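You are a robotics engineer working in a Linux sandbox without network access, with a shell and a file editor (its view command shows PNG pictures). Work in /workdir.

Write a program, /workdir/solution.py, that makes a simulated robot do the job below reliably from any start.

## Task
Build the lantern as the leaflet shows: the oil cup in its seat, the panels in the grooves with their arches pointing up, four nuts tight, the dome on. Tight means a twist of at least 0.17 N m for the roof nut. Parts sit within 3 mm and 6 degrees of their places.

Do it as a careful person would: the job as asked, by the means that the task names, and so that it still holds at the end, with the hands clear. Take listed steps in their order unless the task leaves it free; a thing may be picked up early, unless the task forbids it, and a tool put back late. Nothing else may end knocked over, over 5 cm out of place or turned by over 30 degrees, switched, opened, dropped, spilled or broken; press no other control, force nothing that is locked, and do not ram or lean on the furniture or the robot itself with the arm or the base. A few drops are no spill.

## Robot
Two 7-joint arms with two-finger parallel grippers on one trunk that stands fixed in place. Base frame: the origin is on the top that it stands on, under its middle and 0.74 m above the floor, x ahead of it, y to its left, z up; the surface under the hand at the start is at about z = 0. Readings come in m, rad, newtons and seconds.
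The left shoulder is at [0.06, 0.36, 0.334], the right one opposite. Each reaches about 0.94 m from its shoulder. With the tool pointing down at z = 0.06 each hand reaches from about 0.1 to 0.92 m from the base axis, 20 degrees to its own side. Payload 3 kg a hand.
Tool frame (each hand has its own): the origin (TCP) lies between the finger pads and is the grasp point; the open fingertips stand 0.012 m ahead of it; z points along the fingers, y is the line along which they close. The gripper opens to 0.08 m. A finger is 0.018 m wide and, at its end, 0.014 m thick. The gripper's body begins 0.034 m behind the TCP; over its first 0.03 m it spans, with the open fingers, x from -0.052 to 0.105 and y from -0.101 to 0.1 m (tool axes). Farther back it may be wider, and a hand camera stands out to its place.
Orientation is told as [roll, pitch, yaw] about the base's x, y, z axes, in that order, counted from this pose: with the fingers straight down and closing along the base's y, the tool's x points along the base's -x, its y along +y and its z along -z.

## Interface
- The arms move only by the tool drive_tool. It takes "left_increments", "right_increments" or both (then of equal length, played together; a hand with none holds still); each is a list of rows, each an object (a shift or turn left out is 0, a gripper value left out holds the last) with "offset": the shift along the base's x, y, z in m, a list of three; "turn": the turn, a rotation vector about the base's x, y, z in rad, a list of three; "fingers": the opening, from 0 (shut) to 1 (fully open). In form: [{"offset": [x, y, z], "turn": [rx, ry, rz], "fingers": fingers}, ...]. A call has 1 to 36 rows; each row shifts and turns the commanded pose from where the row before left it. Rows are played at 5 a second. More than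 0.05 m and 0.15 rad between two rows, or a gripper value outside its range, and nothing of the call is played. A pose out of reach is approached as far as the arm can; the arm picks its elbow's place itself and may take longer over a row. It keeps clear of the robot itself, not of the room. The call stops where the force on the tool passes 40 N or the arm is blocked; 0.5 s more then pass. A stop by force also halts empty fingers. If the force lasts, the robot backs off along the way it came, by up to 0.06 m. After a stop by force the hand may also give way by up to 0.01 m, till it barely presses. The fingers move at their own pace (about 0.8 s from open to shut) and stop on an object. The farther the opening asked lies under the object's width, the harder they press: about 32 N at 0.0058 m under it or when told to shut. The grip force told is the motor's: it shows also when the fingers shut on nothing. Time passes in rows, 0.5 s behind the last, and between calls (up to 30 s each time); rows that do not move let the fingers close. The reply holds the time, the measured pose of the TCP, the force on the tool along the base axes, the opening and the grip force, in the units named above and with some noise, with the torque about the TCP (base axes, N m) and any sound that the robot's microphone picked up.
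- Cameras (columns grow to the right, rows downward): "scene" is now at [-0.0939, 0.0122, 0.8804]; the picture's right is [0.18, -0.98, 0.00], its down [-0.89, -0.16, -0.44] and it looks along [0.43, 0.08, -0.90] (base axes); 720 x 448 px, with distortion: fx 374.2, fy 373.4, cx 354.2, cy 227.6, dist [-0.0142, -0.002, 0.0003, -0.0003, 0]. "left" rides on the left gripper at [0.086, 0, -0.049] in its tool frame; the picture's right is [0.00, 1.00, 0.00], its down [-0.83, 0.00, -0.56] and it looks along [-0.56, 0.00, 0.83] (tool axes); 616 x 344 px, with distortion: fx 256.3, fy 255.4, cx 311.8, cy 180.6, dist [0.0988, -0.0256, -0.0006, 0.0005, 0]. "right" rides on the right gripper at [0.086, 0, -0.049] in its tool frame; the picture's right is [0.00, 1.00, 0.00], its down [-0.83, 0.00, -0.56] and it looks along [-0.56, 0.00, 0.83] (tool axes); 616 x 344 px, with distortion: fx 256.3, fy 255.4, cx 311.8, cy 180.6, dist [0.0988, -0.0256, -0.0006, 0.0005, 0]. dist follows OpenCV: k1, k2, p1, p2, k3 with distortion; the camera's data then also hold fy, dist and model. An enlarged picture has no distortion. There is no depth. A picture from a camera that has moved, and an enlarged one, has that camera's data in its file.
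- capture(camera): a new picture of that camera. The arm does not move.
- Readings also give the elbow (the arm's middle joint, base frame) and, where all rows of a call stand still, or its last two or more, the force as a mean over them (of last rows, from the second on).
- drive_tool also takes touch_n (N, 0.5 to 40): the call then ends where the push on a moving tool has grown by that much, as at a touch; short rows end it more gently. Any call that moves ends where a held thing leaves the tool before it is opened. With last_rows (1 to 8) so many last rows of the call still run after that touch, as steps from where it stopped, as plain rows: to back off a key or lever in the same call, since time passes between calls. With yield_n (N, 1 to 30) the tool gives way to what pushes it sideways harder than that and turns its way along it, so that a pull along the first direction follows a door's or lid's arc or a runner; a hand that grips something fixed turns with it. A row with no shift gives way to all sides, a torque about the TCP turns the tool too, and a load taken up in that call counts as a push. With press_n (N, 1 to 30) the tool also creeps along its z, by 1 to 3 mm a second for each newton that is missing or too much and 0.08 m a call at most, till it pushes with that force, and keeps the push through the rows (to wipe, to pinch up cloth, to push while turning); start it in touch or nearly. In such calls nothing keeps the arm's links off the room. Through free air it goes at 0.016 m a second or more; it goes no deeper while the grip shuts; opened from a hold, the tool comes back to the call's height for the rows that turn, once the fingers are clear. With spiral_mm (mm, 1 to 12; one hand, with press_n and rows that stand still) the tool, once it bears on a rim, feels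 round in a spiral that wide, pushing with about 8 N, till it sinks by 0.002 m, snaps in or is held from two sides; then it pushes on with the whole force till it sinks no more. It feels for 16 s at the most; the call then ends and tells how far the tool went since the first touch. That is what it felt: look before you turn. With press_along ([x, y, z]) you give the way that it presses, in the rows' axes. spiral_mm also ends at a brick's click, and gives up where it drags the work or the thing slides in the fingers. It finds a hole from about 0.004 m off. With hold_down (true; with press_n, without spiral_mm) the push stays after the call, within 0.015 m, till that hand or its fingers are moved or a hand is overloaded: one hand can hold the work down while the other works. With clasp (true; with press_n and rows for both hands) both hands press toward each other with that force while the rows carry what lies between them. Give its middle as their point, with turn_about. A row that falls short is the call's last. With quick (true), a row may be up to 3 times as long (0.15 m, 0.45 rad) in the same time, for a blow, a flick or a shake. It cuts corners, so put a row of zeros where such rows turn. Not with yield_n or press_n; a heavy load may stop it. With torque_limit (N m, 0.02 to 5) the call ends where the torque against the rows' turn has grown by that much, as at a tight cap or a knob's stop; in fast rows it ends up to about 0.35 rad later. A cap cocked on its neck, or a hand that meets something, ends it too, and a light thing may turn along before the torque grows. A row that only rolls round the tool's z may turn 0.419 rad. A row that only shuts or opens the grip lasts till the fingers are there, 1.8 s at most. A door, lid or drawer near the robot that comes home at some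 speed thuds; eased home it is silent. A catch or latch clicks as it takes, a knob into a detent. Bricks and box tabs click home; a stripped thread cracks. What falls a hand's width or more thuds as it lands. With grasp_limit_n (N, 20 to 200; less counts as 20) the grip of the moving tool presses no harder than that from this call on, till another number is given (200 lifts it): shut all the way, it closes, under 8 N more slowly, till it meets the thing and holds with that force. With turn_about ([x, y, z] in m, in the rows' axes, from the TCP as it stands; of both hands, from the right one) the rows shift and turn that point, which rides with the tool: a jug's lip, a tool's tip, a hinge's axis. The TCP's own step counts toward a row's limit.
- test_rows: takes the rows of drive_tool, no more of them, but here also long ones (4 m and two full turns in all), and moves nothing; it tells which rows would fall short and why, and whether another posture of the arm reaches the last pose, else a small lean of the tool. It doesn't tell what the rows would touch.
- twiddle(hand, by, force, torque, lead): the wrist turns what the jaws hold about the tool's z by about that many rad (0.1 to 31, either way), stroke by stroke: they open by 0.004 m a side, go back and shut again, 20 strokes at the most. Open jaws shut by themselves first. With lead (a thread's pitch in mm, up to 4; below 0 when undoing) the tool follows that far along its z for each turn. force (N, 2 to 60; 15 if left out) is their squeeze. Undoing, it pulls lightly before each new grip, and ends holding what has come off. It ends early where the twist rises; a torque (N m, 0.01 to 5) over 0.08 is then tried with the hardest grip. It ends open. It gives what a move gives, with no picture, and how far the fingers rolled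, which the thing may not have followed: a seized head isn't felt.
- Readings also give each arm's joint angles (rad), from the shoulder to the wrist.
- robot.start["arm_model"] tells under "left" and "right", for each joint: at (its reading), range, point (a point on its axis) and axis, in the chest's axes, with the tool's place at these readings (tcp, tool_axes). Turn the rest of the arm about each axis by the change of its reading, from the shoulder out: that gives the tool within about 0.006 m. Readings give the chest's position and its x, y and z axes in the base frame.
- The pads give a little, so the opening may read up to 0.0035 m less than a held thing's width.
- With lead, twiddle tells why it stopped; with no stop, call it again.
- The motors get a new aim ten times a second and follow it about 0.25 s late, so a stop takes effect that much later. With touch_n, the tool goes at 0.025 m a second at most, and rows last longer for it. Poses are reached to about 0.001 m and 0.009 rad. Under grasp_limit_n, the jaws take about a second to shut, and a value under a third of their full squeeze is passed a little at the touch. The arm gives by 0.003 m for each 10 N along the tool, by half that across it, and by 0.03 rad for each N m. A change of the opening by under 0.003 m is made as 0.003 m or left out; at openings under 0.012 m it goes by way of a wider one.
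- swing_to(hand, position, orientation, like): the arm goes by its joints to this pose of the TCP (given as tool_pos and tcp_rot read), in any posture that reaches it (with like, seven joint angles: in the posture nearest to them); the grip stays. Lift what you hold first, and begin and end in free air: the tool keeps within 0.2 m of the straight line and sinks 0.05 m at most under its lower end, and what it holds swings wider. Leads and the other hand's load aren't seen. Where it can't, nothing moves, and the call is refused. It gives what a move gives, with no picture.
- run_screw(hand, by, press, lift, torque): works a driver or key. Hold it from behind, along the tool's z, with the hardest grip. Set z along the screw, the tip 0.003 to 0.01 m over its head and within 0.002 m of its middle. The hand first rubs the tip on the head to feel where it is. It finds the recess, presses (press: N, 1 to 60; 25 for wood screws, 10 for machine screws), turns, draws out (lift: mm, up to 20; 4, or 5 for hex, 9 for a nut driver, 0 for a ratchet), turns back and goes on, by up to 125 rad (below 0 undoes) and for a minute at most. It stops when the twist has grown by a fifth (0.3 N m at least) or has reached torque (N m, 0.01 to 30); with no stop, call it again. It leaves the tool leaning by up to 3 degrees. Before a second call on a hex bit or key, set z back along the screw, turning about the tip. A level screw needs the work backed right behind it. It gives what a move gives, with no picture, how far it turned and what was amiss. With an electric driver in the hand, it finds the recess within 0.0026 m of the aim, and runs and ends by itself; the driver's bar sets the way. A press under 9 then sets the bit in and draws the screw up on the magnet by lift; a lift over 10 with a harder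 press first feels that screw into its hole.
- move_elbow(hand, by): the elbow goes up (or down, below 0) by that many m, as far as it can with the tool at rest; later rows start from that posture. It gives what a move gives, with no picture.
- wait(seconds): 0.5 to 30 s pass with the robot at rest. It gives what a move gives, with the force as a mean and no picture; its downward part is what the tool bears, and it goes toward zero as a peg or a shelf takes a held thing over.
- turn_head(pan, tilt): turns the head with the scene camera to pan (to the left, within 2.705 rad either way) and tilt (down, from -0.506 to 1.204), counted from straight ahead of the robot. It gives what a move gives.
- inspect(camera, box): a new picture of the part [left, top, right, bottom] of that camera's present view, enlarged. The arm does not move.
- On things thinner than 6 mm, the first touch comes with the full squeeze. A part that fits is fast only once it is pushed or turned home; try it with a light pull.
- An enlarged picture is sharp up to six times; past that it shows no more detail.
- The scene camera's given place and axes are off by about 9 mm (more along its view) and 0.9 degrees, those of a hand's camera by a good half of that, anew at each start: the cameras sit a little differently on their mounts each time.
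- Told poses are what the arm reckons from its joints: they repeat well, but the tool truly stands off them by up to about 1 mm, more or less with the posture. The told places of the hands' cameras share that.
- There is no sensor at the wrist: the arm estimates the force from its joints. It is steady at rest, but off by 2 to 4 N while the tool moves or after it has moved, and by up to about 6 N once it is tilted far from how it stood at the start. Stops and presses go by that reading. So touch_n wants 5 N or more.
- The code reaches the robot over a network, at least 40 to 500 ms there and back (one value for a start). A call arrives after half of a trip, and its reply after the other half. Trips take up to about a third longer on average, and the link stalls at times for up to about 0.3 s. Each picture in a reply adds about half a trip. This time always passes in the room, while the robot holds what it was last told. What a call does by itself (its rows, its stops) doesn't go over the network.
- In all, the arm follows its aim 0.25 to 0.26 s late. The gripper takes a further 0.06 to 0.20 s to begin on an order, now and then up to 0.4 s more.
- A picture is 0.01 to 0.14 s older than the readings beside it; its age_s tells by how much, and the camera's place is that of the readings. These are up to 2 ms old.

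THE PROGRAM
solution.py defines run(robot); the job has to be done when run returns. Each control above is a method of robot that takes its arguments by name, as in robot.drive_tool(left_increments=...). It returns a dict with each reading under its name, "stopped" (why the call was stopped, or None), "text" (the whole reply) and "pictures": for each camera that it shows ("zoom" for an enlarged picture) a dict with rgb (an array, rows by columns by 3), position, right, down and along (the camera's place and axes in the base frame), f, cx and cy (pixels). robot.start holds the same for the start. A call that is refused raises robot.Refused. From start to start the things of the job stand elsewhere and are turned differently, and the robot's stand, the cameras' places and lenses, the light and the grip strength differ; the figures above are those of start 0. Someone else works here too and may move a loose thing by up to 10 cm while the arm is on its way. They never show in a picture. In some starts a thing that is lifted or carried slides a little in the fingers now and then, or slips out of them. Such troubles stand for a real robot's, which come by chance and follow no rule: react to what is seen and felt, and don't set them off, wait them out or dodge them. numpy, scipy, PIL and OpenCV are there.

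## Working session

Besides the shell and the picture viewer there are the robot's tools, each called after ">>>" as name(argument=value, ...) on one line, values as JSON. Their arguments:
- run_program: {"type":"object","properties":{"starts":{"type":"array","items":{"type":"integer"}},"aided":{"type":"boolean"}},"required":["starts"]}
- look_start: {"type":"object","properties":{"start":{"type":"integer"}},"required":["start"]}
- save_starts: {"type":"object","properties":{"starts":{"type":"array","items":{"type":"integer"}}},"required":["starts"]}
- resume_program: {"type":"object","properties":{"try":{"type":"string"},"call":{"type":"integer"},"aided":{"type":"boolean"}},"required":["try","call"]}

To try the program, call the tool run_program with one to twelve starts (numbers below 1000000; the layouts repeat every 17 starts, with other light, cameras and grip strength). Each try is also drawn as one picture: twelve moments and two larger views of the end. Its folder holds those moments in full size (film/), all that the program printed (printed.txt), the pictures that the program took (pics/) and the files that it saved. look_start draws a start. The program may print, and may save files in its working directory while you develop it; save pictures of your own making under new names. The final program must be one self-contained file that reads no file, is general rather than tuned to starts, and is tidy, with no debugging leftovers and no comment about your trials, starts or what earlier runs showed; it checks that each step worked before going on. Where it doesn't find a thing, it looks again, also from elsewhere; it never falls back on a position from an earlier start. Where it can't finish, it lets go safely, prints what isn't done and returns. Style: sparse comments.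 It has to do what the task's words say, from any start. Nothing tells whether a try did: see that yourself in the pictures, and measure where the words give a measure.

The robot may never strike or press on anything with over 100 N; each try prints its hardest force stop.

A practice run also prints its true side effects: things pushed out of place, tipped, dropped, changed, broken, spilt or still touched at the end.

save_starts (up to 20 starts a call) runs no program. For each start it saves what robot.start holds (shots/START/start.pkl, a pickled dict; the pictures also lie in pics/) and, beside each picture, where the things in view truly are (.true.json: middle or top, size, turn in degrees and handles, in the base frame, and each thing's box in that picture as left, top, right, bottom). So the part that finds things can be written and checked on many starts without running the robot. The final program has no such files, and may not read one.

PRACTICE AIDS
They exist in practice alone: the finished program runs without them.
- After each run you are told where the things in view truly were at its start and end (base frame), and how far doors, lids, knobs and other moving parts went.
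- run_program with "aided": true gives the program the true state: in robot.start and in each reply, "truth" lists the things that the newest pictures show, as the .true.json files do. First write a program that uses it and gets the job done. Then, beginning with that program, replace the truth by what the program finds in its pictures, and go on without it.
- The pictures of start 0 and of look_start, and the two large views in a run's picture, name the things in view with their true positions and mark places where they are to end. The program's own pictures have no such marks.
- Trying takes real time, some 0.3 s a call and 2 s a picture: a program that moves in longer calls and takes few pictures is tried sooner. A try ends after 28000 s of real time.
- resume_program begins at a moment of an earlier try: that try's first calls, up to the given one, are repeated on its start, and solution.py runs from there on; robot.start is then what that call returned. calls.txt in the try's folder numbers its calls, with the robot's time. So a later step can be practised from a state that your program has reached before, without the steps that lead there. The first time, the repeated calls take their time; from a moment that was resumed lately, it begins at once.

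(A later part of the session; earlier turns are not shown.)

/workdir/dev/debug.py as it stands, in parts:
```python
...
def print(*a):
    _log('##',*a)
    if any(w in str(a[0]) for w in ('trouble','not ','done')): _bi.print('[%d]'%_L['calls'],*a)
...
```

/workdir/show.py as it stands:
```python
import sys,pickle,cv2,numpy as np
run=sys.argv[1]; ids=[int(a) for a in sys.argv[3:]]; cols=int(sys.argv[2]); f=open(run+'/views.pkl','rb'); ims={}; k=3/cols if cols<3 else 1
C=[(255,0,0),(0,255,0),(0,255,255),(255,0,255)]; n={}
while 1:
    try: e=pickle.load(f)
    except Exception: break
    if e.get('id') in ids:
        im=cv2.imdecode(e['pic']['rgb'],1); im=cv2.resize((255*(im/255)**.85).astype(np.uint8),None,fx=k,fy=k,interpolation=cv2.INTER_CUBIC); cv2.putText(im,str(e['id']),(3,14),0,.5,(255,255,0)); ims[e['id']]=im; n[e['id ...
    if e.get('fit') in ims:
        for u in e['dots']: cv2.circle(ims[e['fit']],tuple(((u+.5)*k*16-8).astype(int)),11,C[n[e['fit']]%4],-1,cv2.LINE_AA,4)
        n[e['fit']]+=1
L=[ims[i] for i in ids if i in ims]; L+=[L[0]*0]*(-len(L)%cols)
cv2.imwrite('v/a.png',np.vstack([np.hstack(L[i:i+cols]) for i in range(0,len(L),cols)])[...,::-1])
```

```bash
cd /workdir; cut -c1-165 runs/018_start5/printed.txt | head -42
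```

```text
    [('base', [0.376, -0.107, 0.009], 178.0, 0), ('roof', [0.376, -0.107, 0.114], -2.0, 0), (' nut', [0.416, -0.148, 0.132], 12.0, 1)]
back t 379.7 [ 414.5 -147.9  129.1] yaw -2.76 F [1.6, -4.3, 2.9] Tz -0.41 op 0.0246 40.8    
    [('base', [0.377, -0.107, 0.009], 179.0, 0), ('roof', [0.377, -0.106, 0.114], -1.0, 0), (' nut', [0.416, -0.148, 0.132], 22.0, 0)]
fwd t 382.2 [ 415.4 -147.   129. ] yaw 1.12 F [3.4, -1.2, 2.2] Tz 0.11 op 0.0244 40.8    
    [('base', [0.377, -0.107, 0.009], 179.0, 0), ('roof', [0.376, -0.107, 0.114], -2.0, 0), (' nut', [0.415, -0.149, 0.131], -116.0, 0)]
up t 383.8 [ 415.  -147.4  129. ] yaw 1.12 F [3.2, -2.4, -2.8] Tz 0.03 op 0.0244 40.9    
    [('base', [0.377, -0.107, 0.009], 179.0, 0), ('roof', [0.376, -0.107, 0.114], -2.0, 0), (' nut', [0.415, -0.149, 0.131], -115.0, 1)]
dn t 385.2 [ 415.  -147.4  129. ] yaw 1.12 F [2.9, -2.3, 1.7] Tz 0.03 op 0.0244 41.3    
re t 388.6 [ 414.6 -147.3  127.8] yaw -2.76 F [0.7, -2.2, -0.2] Tz 0.02 op 0.0244 40.5    
fwd t 389.7 [ 414.9 -147.1  127.8] yaw -3.05 F [1.4, -0.7, -0.3] Tz -0.1 op 0.0244 40.9 stopped in row 3 (right hand): the torque grew by the amount   
    [('base', [0.377, -0.107, 0.009], 179.0, 0), ('roof', [0.376, -0.106, 0.114], -1.0, 0), (' nut', [0.416, -0.147, 0.131], -132.0, 1)]
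re t 395.8 [ 415.7 -148.   127.9] yaw -1.19 F [-0.7, -1.8, 0.3] Tz 0.18 op 0.0315 0.1    
fwd t 398.0 [ 415.7 -148.   127.4] yaw 2.68 F [0.1, -1.4, 0.1] Tz -0.01 op 0.0315 0.1    
re t 401.0 [ 415.7 -147.5  127.9] yaw -1.19 F [1.0, -0.7, -0.2] Tz 0.0 op 0.0241 41.1    
fwd t 402.2 [ 415.9 -147.4  127.7] yaw -1.64 F [0.9, -0.7, 0.6] Tz 0.06 op 0.0241 41.6 stopped in row 3 (right hand): the torque grew by the amount   
    [('base', [0.377, -0.107, 0.009], 179.0, 0), ('roof', [0.376, -0.106, 0.114], -1.0, 0), (' nut', [0.416, -0.148, 0.131], -158.0, 0)]
re t 404.7 [ 414.1 -146.   128.2] yaw -1.19 F [-0.1, -0.9, 0.2] Tz -0.01 op 0.0311 0.1    
fwd t 406.1 [ 414.2 -145.8  127.9] yaw -1.85 F [1.0, -3.3, 0.9] Tz 0.1 op 0.0311 0.1 stopped in row 3 (right hand): the torque grew by the amount   
    [('base', [0.377, -0.107, 0.009], 179.0, 0), ('roof', [0.376, -0.106, 0.114], -1.0, 0), (' nut', [0.416, -0.148, 0.131], -158.0, 0)]
re t 407.6 [ 415.1 -146.5  127.5] yaw -1.18 F [0.8, -1.5, 0.0] Tz 0.23 op 0.0311 0.0    
fwd t 409.9 [ 415.2 -146.4  126.8] yaw 2.69 F [0.9, 0.3, -0.1] Tz 0.17 op 0.0311 0.1    
    [('base', [0.377, -0.107, 0.009], 179.0, 0), ('roof', [0.376, -0.106, 0.114], -1.0, 0), (' nut', [0.416, -0.149, 0.131], -158.0, 0)]
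re t 412.9 [ 415. -146.  127.] yaw -1.19 F [-0.1, -0.9, -1.0] Tz -0.01 op 0.0244 41.3    
fwd t 413.9 [ 415.5 -146.1  127. ] yaw -1.49 F [0.3, -0.6, -1.0] Tz -0.01 op 0.0244 40.8 stopped in row 3 (right hand): the torque grew by the amount   
    [('base', [0.377, -0.107, 0.009], 179.0, 0), ('roof', [0.375, -0.106, 0.114], -1.0, 0), (' nut', [0.416, -0.149, 0.131], -176.0, 0)]
re t 415.5 [ 416.  -146.4  126.9] yaw -1.19 F [0.6, -1.8, -0.9] Tz 0.0 op 0.0313 0.0    
fwd t 416.6 [ 416.2 -146.5  126.8] yaw -1.56 F [1.0, -1.4, 0.8] Tz -0.15 op 0.0313 0.1 stopped in row 3 (right hand): the torque grew by the amount   
    [('base', [0.377, -0.107, 0.009], 179.0, 0), ('roof', [0.376, -0.106, 0.114], -1.0, 0), (' nut', [0.416, -0.149, 0.131], -176.0, 0)]
re t 418.0 [ 417.2 -147.1  126.9] yaw -1.19 F [0.5, -1.1, 0.1] Tz 0.25 op 0.0313 0.2    
fwd t 420.2 [ 417.3 -147.8  126.5] yaw 2.69 F [0.9, -0.9, 0.3] Tz 0.03 op 0.0313 0.1    
re t 423.1 [ 417.3 -147.8  127.4] yaw -1.19 F [-0.2, -0.9, 1.1] Tz -0.06 op 0.0241 40.8    
fwd t 424.4 [ 417.4 -147.9  127.2] yaw -1.87 F [-0.2, -1.8, 0.4] Tz 0.14 op 0.0241 41.4 stopped in row 4 (right hand): the torque grew by the amount   
    [('base', [0.377, -0.107, 0.009], 179.0, 0), ('roof', [0.376, -0.106, 0.114], -1.0, 0), (' nut', [0.418, -0.148, 0.131], 145.0, 0)]
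re t 426.0 [ 418.2 -147.5  127.2] yaw -1.18 F [1.5, -0.3, 0.3] Tz 0.21 op 0.0311 0.0    
fwd t 428.2 [ 418.2 -148.   127.3] yaw 2.69 F [0.4, -0.5, 0.4] Tz 0.03 op 0.0311 0.0    
re t 431.0 [ 417.8 -147.6  127.1] yaw -1.19 F [-0.1, -0.6, 0.1] Tz 0.17 op 0.0241 40.8    
fwd t 433.2 [ 418.1 -148.4  126.5] yaw 2.69 F [-2.1, 0.1, -0.4] Tz -0.01 op 0.0241 41.3    
re t 436.2 [ 418.1 -148.2  127.1] yaw -1.19 F [-0.9, -1.5, 0.8] Tz 0.08 op 0.0244 41.4    
fwd t 438.9 [ 417.8 -148.6  126.9] yaw 2.69 F [-0.8, -1.4, 0.9] Tz -0.04 op 0.0241 41.6    
re t 441.9 [ 418.  -148.4  127.5] yaw -1.19 F [-0.4, -1.4, -0.5] Tz 0.12 op 0.0241 40.8    
fwd t 447.0 [ 417.6 -148.4  127.1] yaw 2.79 F [0.3, 0.0, -0.6] Tz 0.08 op 0.0241 40.9 stopped in row 16 (right hand): the torque grew by the amoun   
    [('base', [0.377, -0.107, 0.009], 179.0, 0), ('roof', [0.377, -0.106, 0.114], -1.0, 0), (' nut', [0.418, -0.148, 0.13], 100.0, 1)]
```

```bash
cd /workdir; ls -l --time-style=full-iso runs/016_start5/log.txt runs/017_start5/solution.py runs/017_start5/log.txt runs/017_start5/film.png runs/017_start5/pics | head -9 | cut -c30-; ls -l --time-style=full-iso runs/017_start5/pics | tail -2 | cut -c30-; tail -1 runs/017_start5/log.txt; nproc; du -sh runs; df -h . | tail -1
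cat > solution.py <<'E'
import numpy as np
def run(robot):
    H='right'
    def show(tag,r):
        print(tag,'t %.1f'%r['t'],np.round(np.array(r[H+'_tool_pos'])*1000,1),'yaw %.2f'%r[H+'_tcp_rot'][2],'F',r[H+'_contact_force'],'Tz',r[H+'_wrist_torque'][2],'op',r[H+'_opening'],(r['stopped'] or '')[:80],r.get('heard',''),r.get('fingers rolled',''),r.get('strokes',''))
        return r
    def truth():
        T=robot.inspect(camera=H,box=[0,0,616,344])['truth']
        print('   ',[(t['name'][-4:],t['centre'],t['yaw']) for t in T if t['name'] in('lantern base',) or (t['name']=='roof nut' and t['centre'][2]>.1)])
    def d(tag,rows,**k): return robot.drive_tool(right_increments=rows,**k)
    def roll(a,n,dz=0): return [{'turn':[0,0,-a/n],'offset':[0,0,dz/n]}]*n
    def back(r): 
        a=(r[H+'_tcp_rot'][2]-3.28+np.pi)%(2*np.pi)-np.pi
        return d('b',[{'fingers':.031/.08}]+roll(a,7))
    r=show('fwd',d('fwd',roll(.95,4),press_n=5)); truth()
    r=back(r)
    for k in range(6): r=d('s',([{'fingers':0}]+roll(1.92,5,-.0003)+[{'fingers':.031/.08}]+roll(-1.92,5))*2)
    show('fast',r); truth()
    for k in range(14):
        r=show('tw',robot.twiddle(hand=H,by=1.92,lead=1,torque=.25))
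        if r['stopped']: break
        back(r)
    truth()
    for q in(.25,.3,.4,.55,.8,1.2):
        back(r); r=show('tw %.2f'%q,robot.twiddle(hand=H,by=1.92,lead=1,torque=q)); truth()
E
```

```text
152 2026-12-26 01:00:24.787824020 +0000 runs/016_start5/log.txt
847 1970-01-01 00:00:00.000000000 +0000 runs/017_start5/film.png
236 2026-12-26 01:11:01.687795418 +0000 runs/017_start5/log.txt
032 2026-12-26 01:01:19.093562023 +0000 runs/017_start5/solution.py



74 1970-01-01 00:00:00.000000000 +0000 000_left.json
72 1970-01-01 00:00:00.000000000 +0000 000_left.png
97 1970-01-01 00:00:00.000000000 +0000 530_zoom.json
24 1970-01-01 00:00:00.000000000 +0000 530_zoom.png
[477 1105s] END cpu 62.770344872
2
529M	runs
/dev/vda        252G  2.0G   80G   3% /
```

>>> resume_program(try="runs/017_start5", call=301, aided=true)

```text
start 5: the program ran to its end; ended at 573 s after 44 calls; force stops 0; side effects: jl roof is still touched; picture: runs/019_start5/film.png
truly, at the start (base frame, m): lantern base middle [0.376, -0.107, 0.009], turned 178.0 degrees; oil cup middle [0.197, -0.096, 0.013], turned -85.0 degrees; lantern roof middle [0.548, -0.047, 0.009], turned -95.0 degrees; grooved post middle [0.242, 0.28, 0.064], turned -119.0 degrees; pierced panel middle [0.471, 0.125, 0.052], turned -74.0 degrees; grooved post middle [0.216, 0.234, 0.064], turned -119.0 degrees; pierced panel middle [0.509, 0.136, 0.052], turned -74.0 degrees; grooved post middle [0.191, 0.189, 0.064], turned -119.0 degrees; pierced panel middle [0.547, 0.147, 0.052], turned -74.0 degrees; grooved post middle [0.166, 0.143, 0.064], turned -119.0 degrees; pierced panel middle [0.586, 0.159, 0.052], turned -74.0 degrees; lantern dome middle [0.305, -0.319, 0.039], turned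 112.0 degrees; roof nut middle [0.254, -0.408, 0.012], turned -40.0 degrees; roof nut middle [0.456, -0.311, 0.012], turned 172.0 degrees; roof nut middle [0.248, -0.173, 0.012], turned -165.0 degrees; roof nut middle [0.3, -0.204, 0.012], turned 79.0 degrees
truly, at the end (base frame, m): lantern base middle [0.375, -0.107, 0.009], turned 177.0 degrees; oil cup middle [0.375, -0.107, 0.026], turned -149.0 degrees; lantern roof middle [0.375, -0.107, 0.114], turned -5.0 degrees; grooved post middle [0.419, -0.069, 0.06], turned 176.0 degrees; pierced panel middle [0.334, -0.104, 0.059], turned -94.0 degrees; grooved post middle [0.337, -0.063, 0.06], turned -93.0 degrees; pierced panel middle [0.372, -0.148, 0.059], turned -4.0 degrees; grooved post middle [0.414, -0.15, 0.06], turned 83.0 degrees; pierced panel middle [0.416, -0.11, 0.059], turned -93.0 degrees; grooved post middle [0.332, -0.145, 0.06], turned -4.0 degrees; pierced panel middle [0.378, -0.066, 0.059], turned -4.0 degrees; lantern dome middle [0.305, -0.319, 0.039], turned 112.0 degrees; roof nut middle [0.414, -0.15, 0.125], turned -17.0 degrees; roof nut middle [0.456, -0.311, 0.012], turned 172.0 degrees; roof nut middle [0.248, -0.173, 0.012], turned -165.0 degrees; roof nut middle [0.3, -0.204, 0.012], turned 79.0 degrees
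fwd t 379.4 [ 415.  -147.3  130. ] yaw 1.37 F [2.6, -3.6, 5.1] Tz 0.13 op 0.0241    
    [('base', [0.376, -0.107, 0.009], 178.0), (' nut', [0.416, -0.148, 0.131], -42.0)]
fast t 422.7 [ 414.9 -147.3  122.5] yaw -3.00 F [2.4, -0.5, -1.5] Tz -0.13 op 0.0315    
    [('base', [0.376, -0.107, 0.009], 178.0), (' nut', [0.414, -0.149, 0.128], 117.0)]
tw t 430.5 [ 415.4 -148.4  122.6] yaw 1.36 F [1.3, -1.2, 1.1] Tz -0.04 op 0.0382   1.92 2
tw t 441.2 [ 415.7 -148.1  122.7] yaw 1.36 F [3.4, -2.7, 1.4] Tz -0.01 op 0.0382   1.92 2
tw t 451.2 [ 416.1 -148.7  122.7] yaw 1.36 F [3.6, -1.6, 1.0] Tz -0.05 op 0.0382   1.92 2
tw t 461.2 [ 416.2 -148.4  122.2] yaw 1.36 F [2.1, -2.1, 1.1] Tz 0.04 op 0.0382   1.92 2
tw t 471.2 [ 415.5 -148.8  122.2] yaw 1.36 F [2.1, -2.4, 1.4] Tz 0.07 op 0.0382   1.92 2
tw t 481.2 [ 415.9 -149.   122.5] yaw 1.36 F [2.1, -4.0, 2.1] Tz 0.02 op 0.038   1.92 2
tw t 491.3 [ 416.  -149.   122.4] yaw 1.37 F [0.2, -1.1, 2.5] Tz 0.06 op 0.0384   1.92 2
tw t 508.2 [ 415.4 -148.7  121.3] yaw 1.70 F [0.1, -0.4, 0.7] Tz 0.19 op 0.0384 the twist at the wrist rose to the torque asked for  1.117 3
    [('base', [0.376, -0.107, 0.009], 178.0), (' nut', [0.416, -0.149, 0.125], -6.0)]
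tw 0.25 t 520.1 [ 416.  -149.8  122.7] yaw 1.36 F [3.5, -0.4, 1.7] Tz 0.05 op 0.0382   1.92 2
    [('base', [0.376, -0.107, 0.009], 178.0), (' nut', [0.415, -0.15, 0.126], -12.0)]
tw 0.30 t 531.5 [ 416.5 -149.8  122.6] yaw 1.36 F [3.7, -1.5, 0.7] Tz -0.05 op 0.0382   1.92 2
    [('base', [0.376, -0.107, 0.009], 177.0), (' nut', [0.415, -0.15, 0.125], -14.0)]
tw 0.40 t 542.8 [ 415.1 -150.6  122.2] yaw 1.36 F [2.7, -0.7, 1.9] Tz -0.01 op 0.0382   1.92 2
    [('base', [0.376, -0.107, 0.009], 177.0), (' nut', [0.414, -0.15, 0.125], -15.0)]
tw 0.55 t 552.7 [ 414.6 -149.5  123. ] yaw 1.35 F [2.1, -1.9, 3.2] Tz 0.16 op 0.0384   1.92 2
    [('base', [0.376, -0.107, 0.009], 177.0), (' nut', [0.414, -0.15, 0.125], -16.0)]
tw 0.80 t 562.8 [ 414.5 -149.3  122.9] yaw 1.36 F [2.0, -3.1, 1.7] Tz 0.03 op 0.0384   1.92 2
    [('base', [0.376, -0.107, 0.009], 177.0), (' nut', [0.414, -0.15, 0.125], -16.0)]
tw 1.20 t 573.0 [ 414.  -149.6  122.8] yaw 1.36 F [3.0, -1.4, 1.0] Tz -0.06 op 0.0382   1.92 2
    [('base', [0.375, -0.107, 0.009], 177.0), (' nut', [0.414, -0.15, 0.125], -17.0)]
```

```bash
cd /workdir; cut -c1-215 runs/019_start5/printed.txt
```

```text
fwd t 379.4 [ 415.  -147.3  130. ] yaw 1.37 F [2.6, -3.6, 5.1] Tz 0.13 op 0.0241    
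    [('base', [0.376, -0.107, 0.009], 178.0), (' nut', [0.416, -0.148, 0.131], -42.0)]
fast t 422.7 [ 414.9 -147.3  122.5] yaw -3.00 F [2.4, -0.5, -1.5] Tz -0.13 op 0.0315    
    [('base', [0.376, -0.107, 0.009], 178.0), (' nut', [0.414, -0.149, 0.128], 117.0)]
tw t 430.5 [ 415.4 -148.4  122.6] yaw 1.36 F [1.3, -1.2, 1.1] Tz -0.04 op 0.0382   1.92 2
tw t 441.2 [ 415.7 -148.1  122.7] yaw 1.36 F [3.4, -2.7, 1.4] Tz -0.01 op 0.0382   1.92 2
tw t 451.2 [ 416.1 -148.7  122.7] yaw 1.36 F [3.6, -1.6, 1.0] Tz -0.05 op 0.0382   1.92 2
tw t 461.2 [ 416.2 -148.4  122.2] yaw 1.36 F [2.1, -2.1, 1.1] Tz 0.04 op 0.0382   1.92 2
tw t 471.2 [ 415.5 -148.8  122.2] yaw 1.36 F [2.1, -2.4, 1.4] Tz 0.07 op 0.0382   1.92 2
tw t 481.2 [ 415.9 -149.   122.5] yaw 1.36 F [2.1, -4.0, 2.1] Tz 0.02 op 0.038   1.92 2
tw t 491.3 [ 416.  -149.   122.4] yaw 1.37 F [0.2, -1.1, 2.5] Tz 0.06 op 0.0384   1.92 2
tw t 508.2 [ 415.4 -148.7  121.3] yaw 1.70 F [0.1, -0.4, 0.7] Tz 0.19 op 0.0384 the twist at the wrist rose to the torque asked for  1.117 3
    [('base', [0.376, -0.107, 0.009], 178.0), (' nut', [0.416, -0.149, 0.125], -6.0)]
tw 0.25 t 520.1 [ 416.  -149.8  122.7] yaw 1.36 F [3.5, -0.4, 1.7] Tz 0.05 op 0.0382   1.92 2
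    [('base', [0.376, -0.107, 0.009], 178.0), (' nut', [0.415, -0.15, 0.126], -12.0)]
tw 0.30 t 531.5 [ 416.5 -149.8  122.6] yaw 1.36 F [3.7, -1.5, 0.7] Tz -0.05 op 0.0382   1.92 2
    [('base', [0.376, -0.107, 0.009], 177.0), (' nut', [0.415, -0.15, 0.125], -14.0)]
tw 0.40 t 542.8 [ 415.1 -150.6  122.2] yaw 1.36 F [2.7, -0.7, 1.9] Tz -0.01 op 0.0382   1.92 2
    [('base', [0.376, -0.107, 0.009], 177.0), (' nut', [0.414, -0.15, 0.125], -15.0)]
tw 0.55 t 552.7 [ 414.6 -149.5  123. ] yaw 1.35 F [2.1, -1.9, 3.2] Tz 0.16 op 0.0384   1.92 2
    [('base', [0.376, -0.107, 0.009], 177.0), (' nut', [0.414, -0.15, 0.125], -16.0)]
tw 0.80 t 562.8 [ 414.5 -149.3  122.9] yaw 1.36 F [2.0, -3.1, 1.7] Tz 0.03 op 0.0384   1.92 2
    [('base', [0.376, -0.107, 0.009], 177.0), (' nut', [0.414, -0.15, 0.125], -16.0)]
tw 1.20 t 573.0 [ 414.  -149.6  122.8] yaw 1.36 F [3.0, -1.4, 1.0] Tz -0.06 op 0.0382   1.92 2
    [('base', [0.375, -0.107, 0.009], 177.0), (' nut', [0.414, -0.15, 0.125], -17.0)]
```

```bash
cd /workdir; cat > solution.py <<'E'
import numpy as np
def run(robot):
    H='right'
    def show(tag,r):
        print(tag,'t %.1f'%r['t'],np.round(np.array(r[H+'_tool_pos'])*1000,1),'yaw %.2f'%r[H+'_tcp_rot'][2],'F',r[H+'_contact_force'],'Tz',r[H+'_wrist_torque'][2],'op',r[H+'_opening'],(r['stopped'] or '')[:80],r.get('heard',''),r.get('fingers rolled',''),r.get('strokes',''))
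        return r
    def truth():
        T=robot.inspect(camera=H,box=[0,0,616,344])['truth']
        print('   ',[(t['name'][-4:],t['centre'],t['yaw']) for t in T if t['name'] in('lantern base',) or (t['name']=='roof nut' and t['centre'][2]>.1) or (t['name']=='grooved post' and t['centre'][0]>.4 and t['centre'][1]<-.1)])
    def d(tag,rows,**k): return robot.drive_tool(right_increments=rows,**k)
    def roll(a,n,dz=0): return [{'turn':[0,0,-a/n],'offset':[0,0,dz/n]}]*n
    def back(r): 
        a=(r[H+'_tcp_rot'][2]-3.28+np.pi)%(2*np.pi)-np.pi
        return d('b',[{'fingers':.031/.08}]+roll(a,7,.1275-r[H+'_tool_pos'][2]))
    r=show('fwd',d('fwd',roll(.95,4),press_n=5))
    r=back(r); r=show('b',back(r))
    for k in range(8):
        r=d('s',([{'fingers':0}]+roll(1.92,5)+[{'fingers':.031/.08}]+roll(-1.92,5))*2)
    show('fast',r); truth()
    for k in range(14):
        r=show('tw',robot.twiddle(hand=H,by=1.92,lead=1,torque=.25,force=40))
        if r['stopped']: break
        back(r)
    truth()
    for q in(.25,.3,.4,.55,.8,1.2):
        back(r); r=show('tw %.2f'%q,robot.twiddle(hand=H,by=1.,lead=1,torque=q,force=40)); truth()
E
```

```text
(no output)
```

>>> resume_program(try="runs/017_start5", call=301, aided=true)

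```text
start 5: the program ran to its end; ended at 556 s after 38 calls; force stops 0; side effects: none; picture: runs/020_start5/film.png
truly, at the start (base frame, m): lantern base middle [0.376, -0.107, 0.009], turned 178.0 degrees; oil cup middle [0.197, -0.096, 0.013], turned -85.0 degrees; lantern roof middle [0.548, -0.047, 0.009], turned -95.0 degrees; grooved post middle [0.242, 0.28, 0.064], turned -119.0 degrees; pierced panel middle [0.471, 0.125, 0.052], turned -74.0 degrees; grooved post middle [0.216, 0.234, 0.064], turned -119.0 degrees; pierced panel middle [0.509, 0.136, 0.052], turned -74.0 degrees; grooved post middle [0.191, 0.189, 0.064], turned -119.0 degrees; pierced panel middle [0.547, 0.147, 0.052], turned -74.0 degrees; grooved post middle [0.166, 0.143, 0.064], turned -119.0 degrees; pierced panel middle [0.586, 0.159, 0.052], turned -74.0 degrees; lantern dome middle [0.305, -0.319, 0.039], turned 112.0 degrees; roof nut middle [0.254, -0.408, 0.012], turned -40.0 degrees; roof nut middle [0.456, -0.311, 0.012], turned 172.0 degrees; roof nut middle [0.248, -0.173, 0.012], turned -165.0 degrees; roof nut middle [0.3, -0.204, 0.012], turned 79.0 degrees
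truly, at the end (base frame, m): lantern base middle [0.375, -0.107, 0.009], turned 177.0 degrees; lantern roof middle [0.375, -0.107, 0.114], turned -3.0 degrees; grooved post middle [0.418, -0.068, 0.06], turned 178.0 degrees; pierced panel middle [0.333, -0.105, 0.059], turned -93.0 degrees; grooved post middle [0.336, -0.064, 0.06], turned -93.0 degrees; pierced panel middle [0.373, -0.148, 0.059], turned -2.0 degrees; grooved post middle [0.414, -0.15, 0.06], turned 83.0 degrees; pierced panel middle [0.416, -0.109, 0.059], turned -92.0 degrees; grooved post middle [0.332, -0.146, 0.06], turned -3.0 degrees; pierced panel middle [0.377, -0.066, 0.059], turned -3.0 degrees; lantern dome middle [0.305, -0.319, 0.039], turned 112.0 degrees; roof nut middle [0.414, -0.15, 0.125], turned -23.0 degrees; roof nut middle [0.456, -0.311, 0.012], turned 172.0 degrees; roof nut middle [0.248, -0.173, 0.012], turned -165.0 degrees; roof nut middle [0.3, -0.204, 0.012], turned 79.0 degrees; panel rack middle [0.528, 0.142, 0.011], turned -73.0 degrees
fwd t 379.4 [ 415.  -147.3  130. ] yaw 1.37 F [2.6, -3.6, 5.1] Tz 0.13 op 0.0241    
b t 384.5 [ 414.9 -147.5  127.7] yaw -3.01 F [-0.1, -0.1, -0.8] Tz -0.1 op 0.0311    
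fast t 437.6 [ 414.3 -147.2  127.5] yaw -3.00 F [-0.1, -0.5, 0.6] Tz 0.08 op 0.0313    
    [('base', [0.376, -0.107, 0.009], 178.0), ('post', [0.416, -0.149, 0.06], 84.0), (' nut', [0.416, -0.149, 0.127], 45.0)]
tw t 445.3 [ 415.6 -148.   127.4] yaw 1.35 F [-0.5, -0.8, -1.1] Tz 0.01 op 0.0382   1.92 2
tw t 455.2 [ 414.8 -148.4  127. ] yaw 1.36 F [-0.2, -0.6, -0.5] Tz -0.08 op 0.038   1.92 2
tw t 465.5 [ 415.6 -148.4  127.3] yaw 1.36 F [1.6, -1.7, -0.3] Tz 0.22 op 0.038   1.92 2
tw t 482.0 [ 415.9 -149.3  127.2] yaw 1.69 F [0.8, -1.7, 0.6] Tz -0.01 op 0.0378 the twist at the wrist rose to the torque asked for  1.134 3
    [('base', [0.376, -0.107, 0.009], 179.0), ('post', [0.416, -0.149, 0.06], 85.0), (' nut', [0.416, -0.149, 0.125], -15.0)]
tw 0.25 t 496.4 [ 416.  -148.4  127.1] yaw -3.06 F [1.0, -1.2, -0.1] Tz -0.07 op 0.0378 the twist at the wrist rose to the torque asked for  0.035 2
    [('base', [0.376, -0.107, 0.009], 179.0), ('post', [0.416, -0.149, 0.06], 86.0), (' nut', [0.416, -0.149, 0.125], -15.0)]
tw 0.30 t 511.2 [ 416.2 -148.5  127.8] yaw -3.08 F [0.7, -0.3, 1.4] Tz -0.04 op 0.038 the twist at the wrist rose to the torque asked for  0.035 2
    [('base', [0.376, -0.107, 0.009], 179.0), ('post', [0.416, -0.149, 0.06], 85.0), (' nut', [0.416, -0.149, 0.125], -17.0)]
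tw 0.40 t 527.6 [ 416.9 -149.2  127.8] yaw 2.73 F [0.2, -0.9, -0.1] Tz -0.03 op 0.0382 the twist at the wrist rose to the torque asked for  0.384 2
    [('base', [0.376, -0.107, 0.009], 179.0), ('post', [0.416, -0.149, 0.06], 85.0), (' nut', [0.416, -0.149, 0.125], -17.0)]
tw 0.55 t 537.8 [ 415.7 -149.7  127.8] yaw 2.28 F [1.4, -1.5, -0.4] Tz 0.18 op 0.0378   0.995 1
    [('base', [0.375, -0.107, 0.009], 178.0), ('post', [0.415, -0.149, 0.06], 84.0), (' nut', [0.415, -0.149, 0.125], -21.0)]
tw 0.80 t 547.4 [ 414.7 -150.4  127.8] yaw 2.28 F [-0.1, -1.2, -0.6] Tz 0.07 op 0.0378   0.995 1
    [('base', [0.375, -0.107, 0.009], 177.0), ('post', [0.414, -0.15, 0.06], 83.0), (' nut', [0.414, -0.15, 0.125], -23.0)]
tw 1.20 t 556.1 [ 414.  -150.4  128.3] yaw 2.28 F [0.3, 0.2, -0.8] Tz 0.02 op 0.038   0.995 1
    [('base', [0.375, -0.107, 0.009], 177.0), ('post', [0.414, -0.15, 0.06], 83.0), (' nut', [0.414, -0.15, 0.125], -23.0)]
```

```bash
cd /workdir; sed -n '/^\[402/,$p' runs/017_start5/log.txt | cut -c1-170 | grep -v "contact_force\|^[a-z]" | awk '!/fit v/ || /nut/' | head -48
```

```text
[402 721s]   fit v402 nut 0.18 mv [-0.1  3.1 -1.4] [-0.3 -0.   0. ] err [-4.7 47.4  4.2] 0.0 tilt 0.3/123
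[402 721s] ## the nut is not seen in its place
[402 721s] stand_up nut
[402 721s] choose ('nut', inf) cpu 0.3
[402 721s] make_room nut
[402 721s] choose ('nut', np.float64(1.27), 'left', array([ 1.13,  0.87, -0.08,  1.27, -0.2 ,  0.87,  1.08]), 'tilt 15') cpu 0.8
[402 721s] fetch nut left  
[408 734s]   fit v408 nut 0.53 mv [-1.3  1.1  0.4] [ 0.   0.  -0.8] err [-1.1 -0.3  0.5] 0.0 tilt 93.0/93
[410 735s]   fit v410 nut 0.46 mv [ 0.2  0.4 -0.6] [-0.   0.   0.3] err [-0.9  0.1 -0.5] 0.0 tilt 93.0/93
[416 742s]   fit v416 nut* 0.51 mv [ 0.8 -0.5  0.5] [-0.3 -1.7 -0. ] err [ 0.3  0.  -1.2] 0.0 tilt 94.7/93
[416 742s] set_down left nut 
[421 753s]   fit v421 nut* 0.49 mv [-1.2  0.4  0.1] [0.2 0.3 0. ] err [-2.2  1.  -0.3] 0.0 tilt 93.2/91
[423 756s] release left nut
[427 759s]   fit v427 nut 0.51 mv [ 1.2 -0.2  0.3] [-0.  -0.   0.1] err [-1.   1.3  0.4] 0.0 tilt 93.0/93
[427 759s] stand_up nut
[427 759s] choose ('nut', np.float64(1.65), 'left', array([0.59, 0.36, 0.04, 2.1 , 0.07, 1.54, 0.07]), 'tilt 50') cpu 0.9
[427 759s] fetch nut left  
[430 766s]   fit v430 nut 0.62 mv [-0.3 -1.2  0.5] [-0.  -0.  -0.2] err [-1.3  0.   0.6] 0.0 tilt 93.0/93
[432 768s]   fit v432 nut 0.57 mv [-0.1  0.   0. ] [-0.   0.   0.3] err [-1.3  0.1  0.2] 0.0 tilt 93.0/93
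[438 774s]   fit v438 nut* 0.45 mv [ 0.3 -0.4  0.8] [-1.2 -1.5  0.3] err [-1.5  0.   0.9] 0.0 tilt 91.0/92
[438 774s] set_down left nut 
[441 782s]   fit v441 nut* 0.64 mv [-0.8 -0.2  0.5] [ 1.3 -0.6 -0.1] err [-0.9  0.7 -0.3] 0.0 tilt 9.4/9
[443 785s] release left nut
[447 788s]   fit v447 nut 0.50 mv [-1.  -0.5 -0.7] [0. 0. 0.] err [-1.7 -0.1 -1. ] 0.0 tilt 0.0/0
[447 788s] choose ('nut', np.float64(1.26), 'right', array([ 1.  ,  0.31,  0.01,  2.16, -0.  ,  0.66, -3.17]), 'tilt 0') cpu 1.6
[447 788s] fetch nut right  
[451 801s]   fit v451 nut 0.50 mv [0.8 0.4 0.1] [0. 0. 0.] err [-0.9  0.3 -0.2] 0.0 tilt 0.0/0
[453 802s]   fit v453 nut 0.45 mv [ 0.1 -0.5 -1. ] [0. 0. 0.] err [-0.9 -0.1 -1.3] 0.0 tilt 0.0/0
[459 810s]   fit v459 nut* 0.47 mv [0.7 0.7 1.1] [-0.1  0.   0. ] err [-0.9  0.1 -0.4] 0.0 tilt 0.3/0
[460 813s] insert right nut 
[463 815s]   fit v463 nut* 0.53 mv [ 0.6 -1.1 -0.5] [-0.9 -1.2 -0. ] err [ 0.  -1.4 -0.2] 0.0 tilt 1.4/0
[467 820s] ## nut left -0.4 [ 0.5 -0.1  6.6] [-1.4 -0.8  1. ]
[469 886s] ## t: 885.7
[470 919s] HEARD twiddle thud
[470 919s] ## t: 919.0
[471 981s] ## t: 980.9
[472 1046s] ## t: 1046.1
[473 1102s] STOP twiddle the twist at the wrist rose to the torque asked for
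[473 1102s] ## t: 1101.6
[473 1102s] release right nut base 
[477 1105s]   fit v477 nut 0.58 mv [ 0.   0.2 -0.2] [-0.2  0.6  0. ] err [-1.4  0.1 -1.5] 0.0 tilt 0.6/0
[477 1105s] stand_up nut
[477 1105s] choose ('nut', inf) cpu 0.0
[477 1105s] make_room nut
[477 1105s] choose ('nut', inf) cpu 0.0
[477 1105s] ## trouble: no hand can get at the nut
[477 1105s] recover
[477 1105s] stand_up nut
```

```bash
cd /workdir; grep "fit v\(25[0-9]\|260\|29[4-9]\|309\|38[4-9]\|46[0-9]\|477\) " runs/017_start5/log.txt | cut -c1-150; python3 show.py runs/017_start5 2 295 385 252 463
```

```text
[250 314s]   fit v250 base 0.73 mv [ 1.2  0.1 -0.2] [0. 0. 0.] err [-0.2 -0.1 -0.2] 0.3 tilt 0.0/0
[252 316s]   fit v252 roof* 0.63 mv [-0.9  0.9  0.1] [ 0.3 -0.1  0. ] err [-0.8 -0.1 -0. ] 0.2 tilt 0.4/0
[252 316s]   fit v252 base 0.73 mv [-0.   0.2  0. ] [ 0.  0. -0.] err [-0.2  0.  -0.1] 0.3 tilt 0.0/0
[260 325s]   fit v260 base 0.58 mv [ 1.2 -1.1  0.1] [ 0.   0.  -0.1] err [ 0.9 -1.1  0.1] 0.2 tilt 0.0/0
[260 325s]   fit v260 roof 0.65 mv [ 0.  0. -0.] [-0.  -0.1  0. ] err [-0.1 -0.1  0. ] 0.2 tilt 0.1/0
[295 372s]   fit v295 base 0.60 mv [-1.   0.6 -0. ] [ 0.  0. -0.] err [-0.  -0.4 -0. ] 0.2 tilt 0.0/0
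[297 374s]   fit v297 nut* 0.53 mv [-0.5  0.2  0.5] [-0.1 -0.2 -0. ] err [-1.2 -0.6  0.2] 0.0 tilt 0.1/0
[297 374s]   fit v297 base 0.60 mv [-0.5  0.6 -1.5] [0.  0.  0.1] err [-0.5  0.1 -1.5] 0.2 tilt 0.0/0
[297 374s]   fit v297 post 0.51 mv [-0.2  0.3  0. ] [-0.3 -0.4 -1.9] err [-1.3  0.3 -2.1] -1.1 tilt 0.6/0
[309 570s]   fit v309 base 0.59 mv [-1.  -0.1 -0. ] [0.  0.  0.5] err [-1.6  0.1 -0. ] 0.7 tilt 0.0/0
[309 570s]   fit v309 nut 0.55 mv [ 0.4  0.3 -0.8] [-0.4  0.1  0. ] err [-1.1  0.6 -1.1] 0.0 tilt 0.4/0
[385 677s]   fit v385 base 0.74 mv [-0.5 -1.   0.5] [0.  0.  0.1] err [-2.  -0.9  0.5] 0.7 tilt 0.0/0
[387 678s]   fit v387 nut* 0.50 mv [-0.3 -0.7 -0. ] [-0.2  0.2  0. ] err [-1.5 -0.1 -0.5] 0.0 tilt 0.3/0
[387 678s]   fit v387 base 0.85 mv [-1.  -0.8  1. ] [ 0.   0.  -0.1] err [-3.  -1.7  1.5] 0.6 tilt 0.0/0
[387 678s]   fit v387 post 0.35 mv [-0.7 -0.5 -0.1] [ 0.7 -1.1  0. ] err [-4.6 -2.9  0.9] 0.1 tilt 1.2/0
[461 813s]   fit v461 base 0.63 mv [ 0.2 -1.4  0.3] [ 0.   0.  -0.2] err [-2.1 -1.5  0.3] 0.9 tilt 0.0/0
[463 815s]   fit v463 nut* 0.53 mv [ 0.6 -1.1 -0.5] [-0.9 -1.2 -0. ] err [ 0.  -1.4 -0.2] 0.0 tilt 1.4/0
[463 815s]   fit v463 base 0.65 mv [ 0.   0.2 -0.4] [0. 0. 0.] err [-2.  -1.3 -0.1] 0.9 tilt 0.0/0
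[463 815s]   fit v463 post 0.44 mv [ 0.4 -0.  -0. ] [ 0.   0.6 -0. ] err [-1.1 -1.3 -0.6] -0.5 tilt 0.8/0
[477 1105s]   fit v477 base 0.51 mv [-2.6  0.3 -0. ] [ 0.   0.  -1.6] err [-1.6 -0.  -0. ] 0.3 tilt 0.0/0
[477 1105s]   fit v477 nut 0.58 mv [ 0.   0.2 -0.2] [-0.2  0.6  0. ] err [-1.4  0.1 -1.5] 0.0 tilt 0.6/0
```

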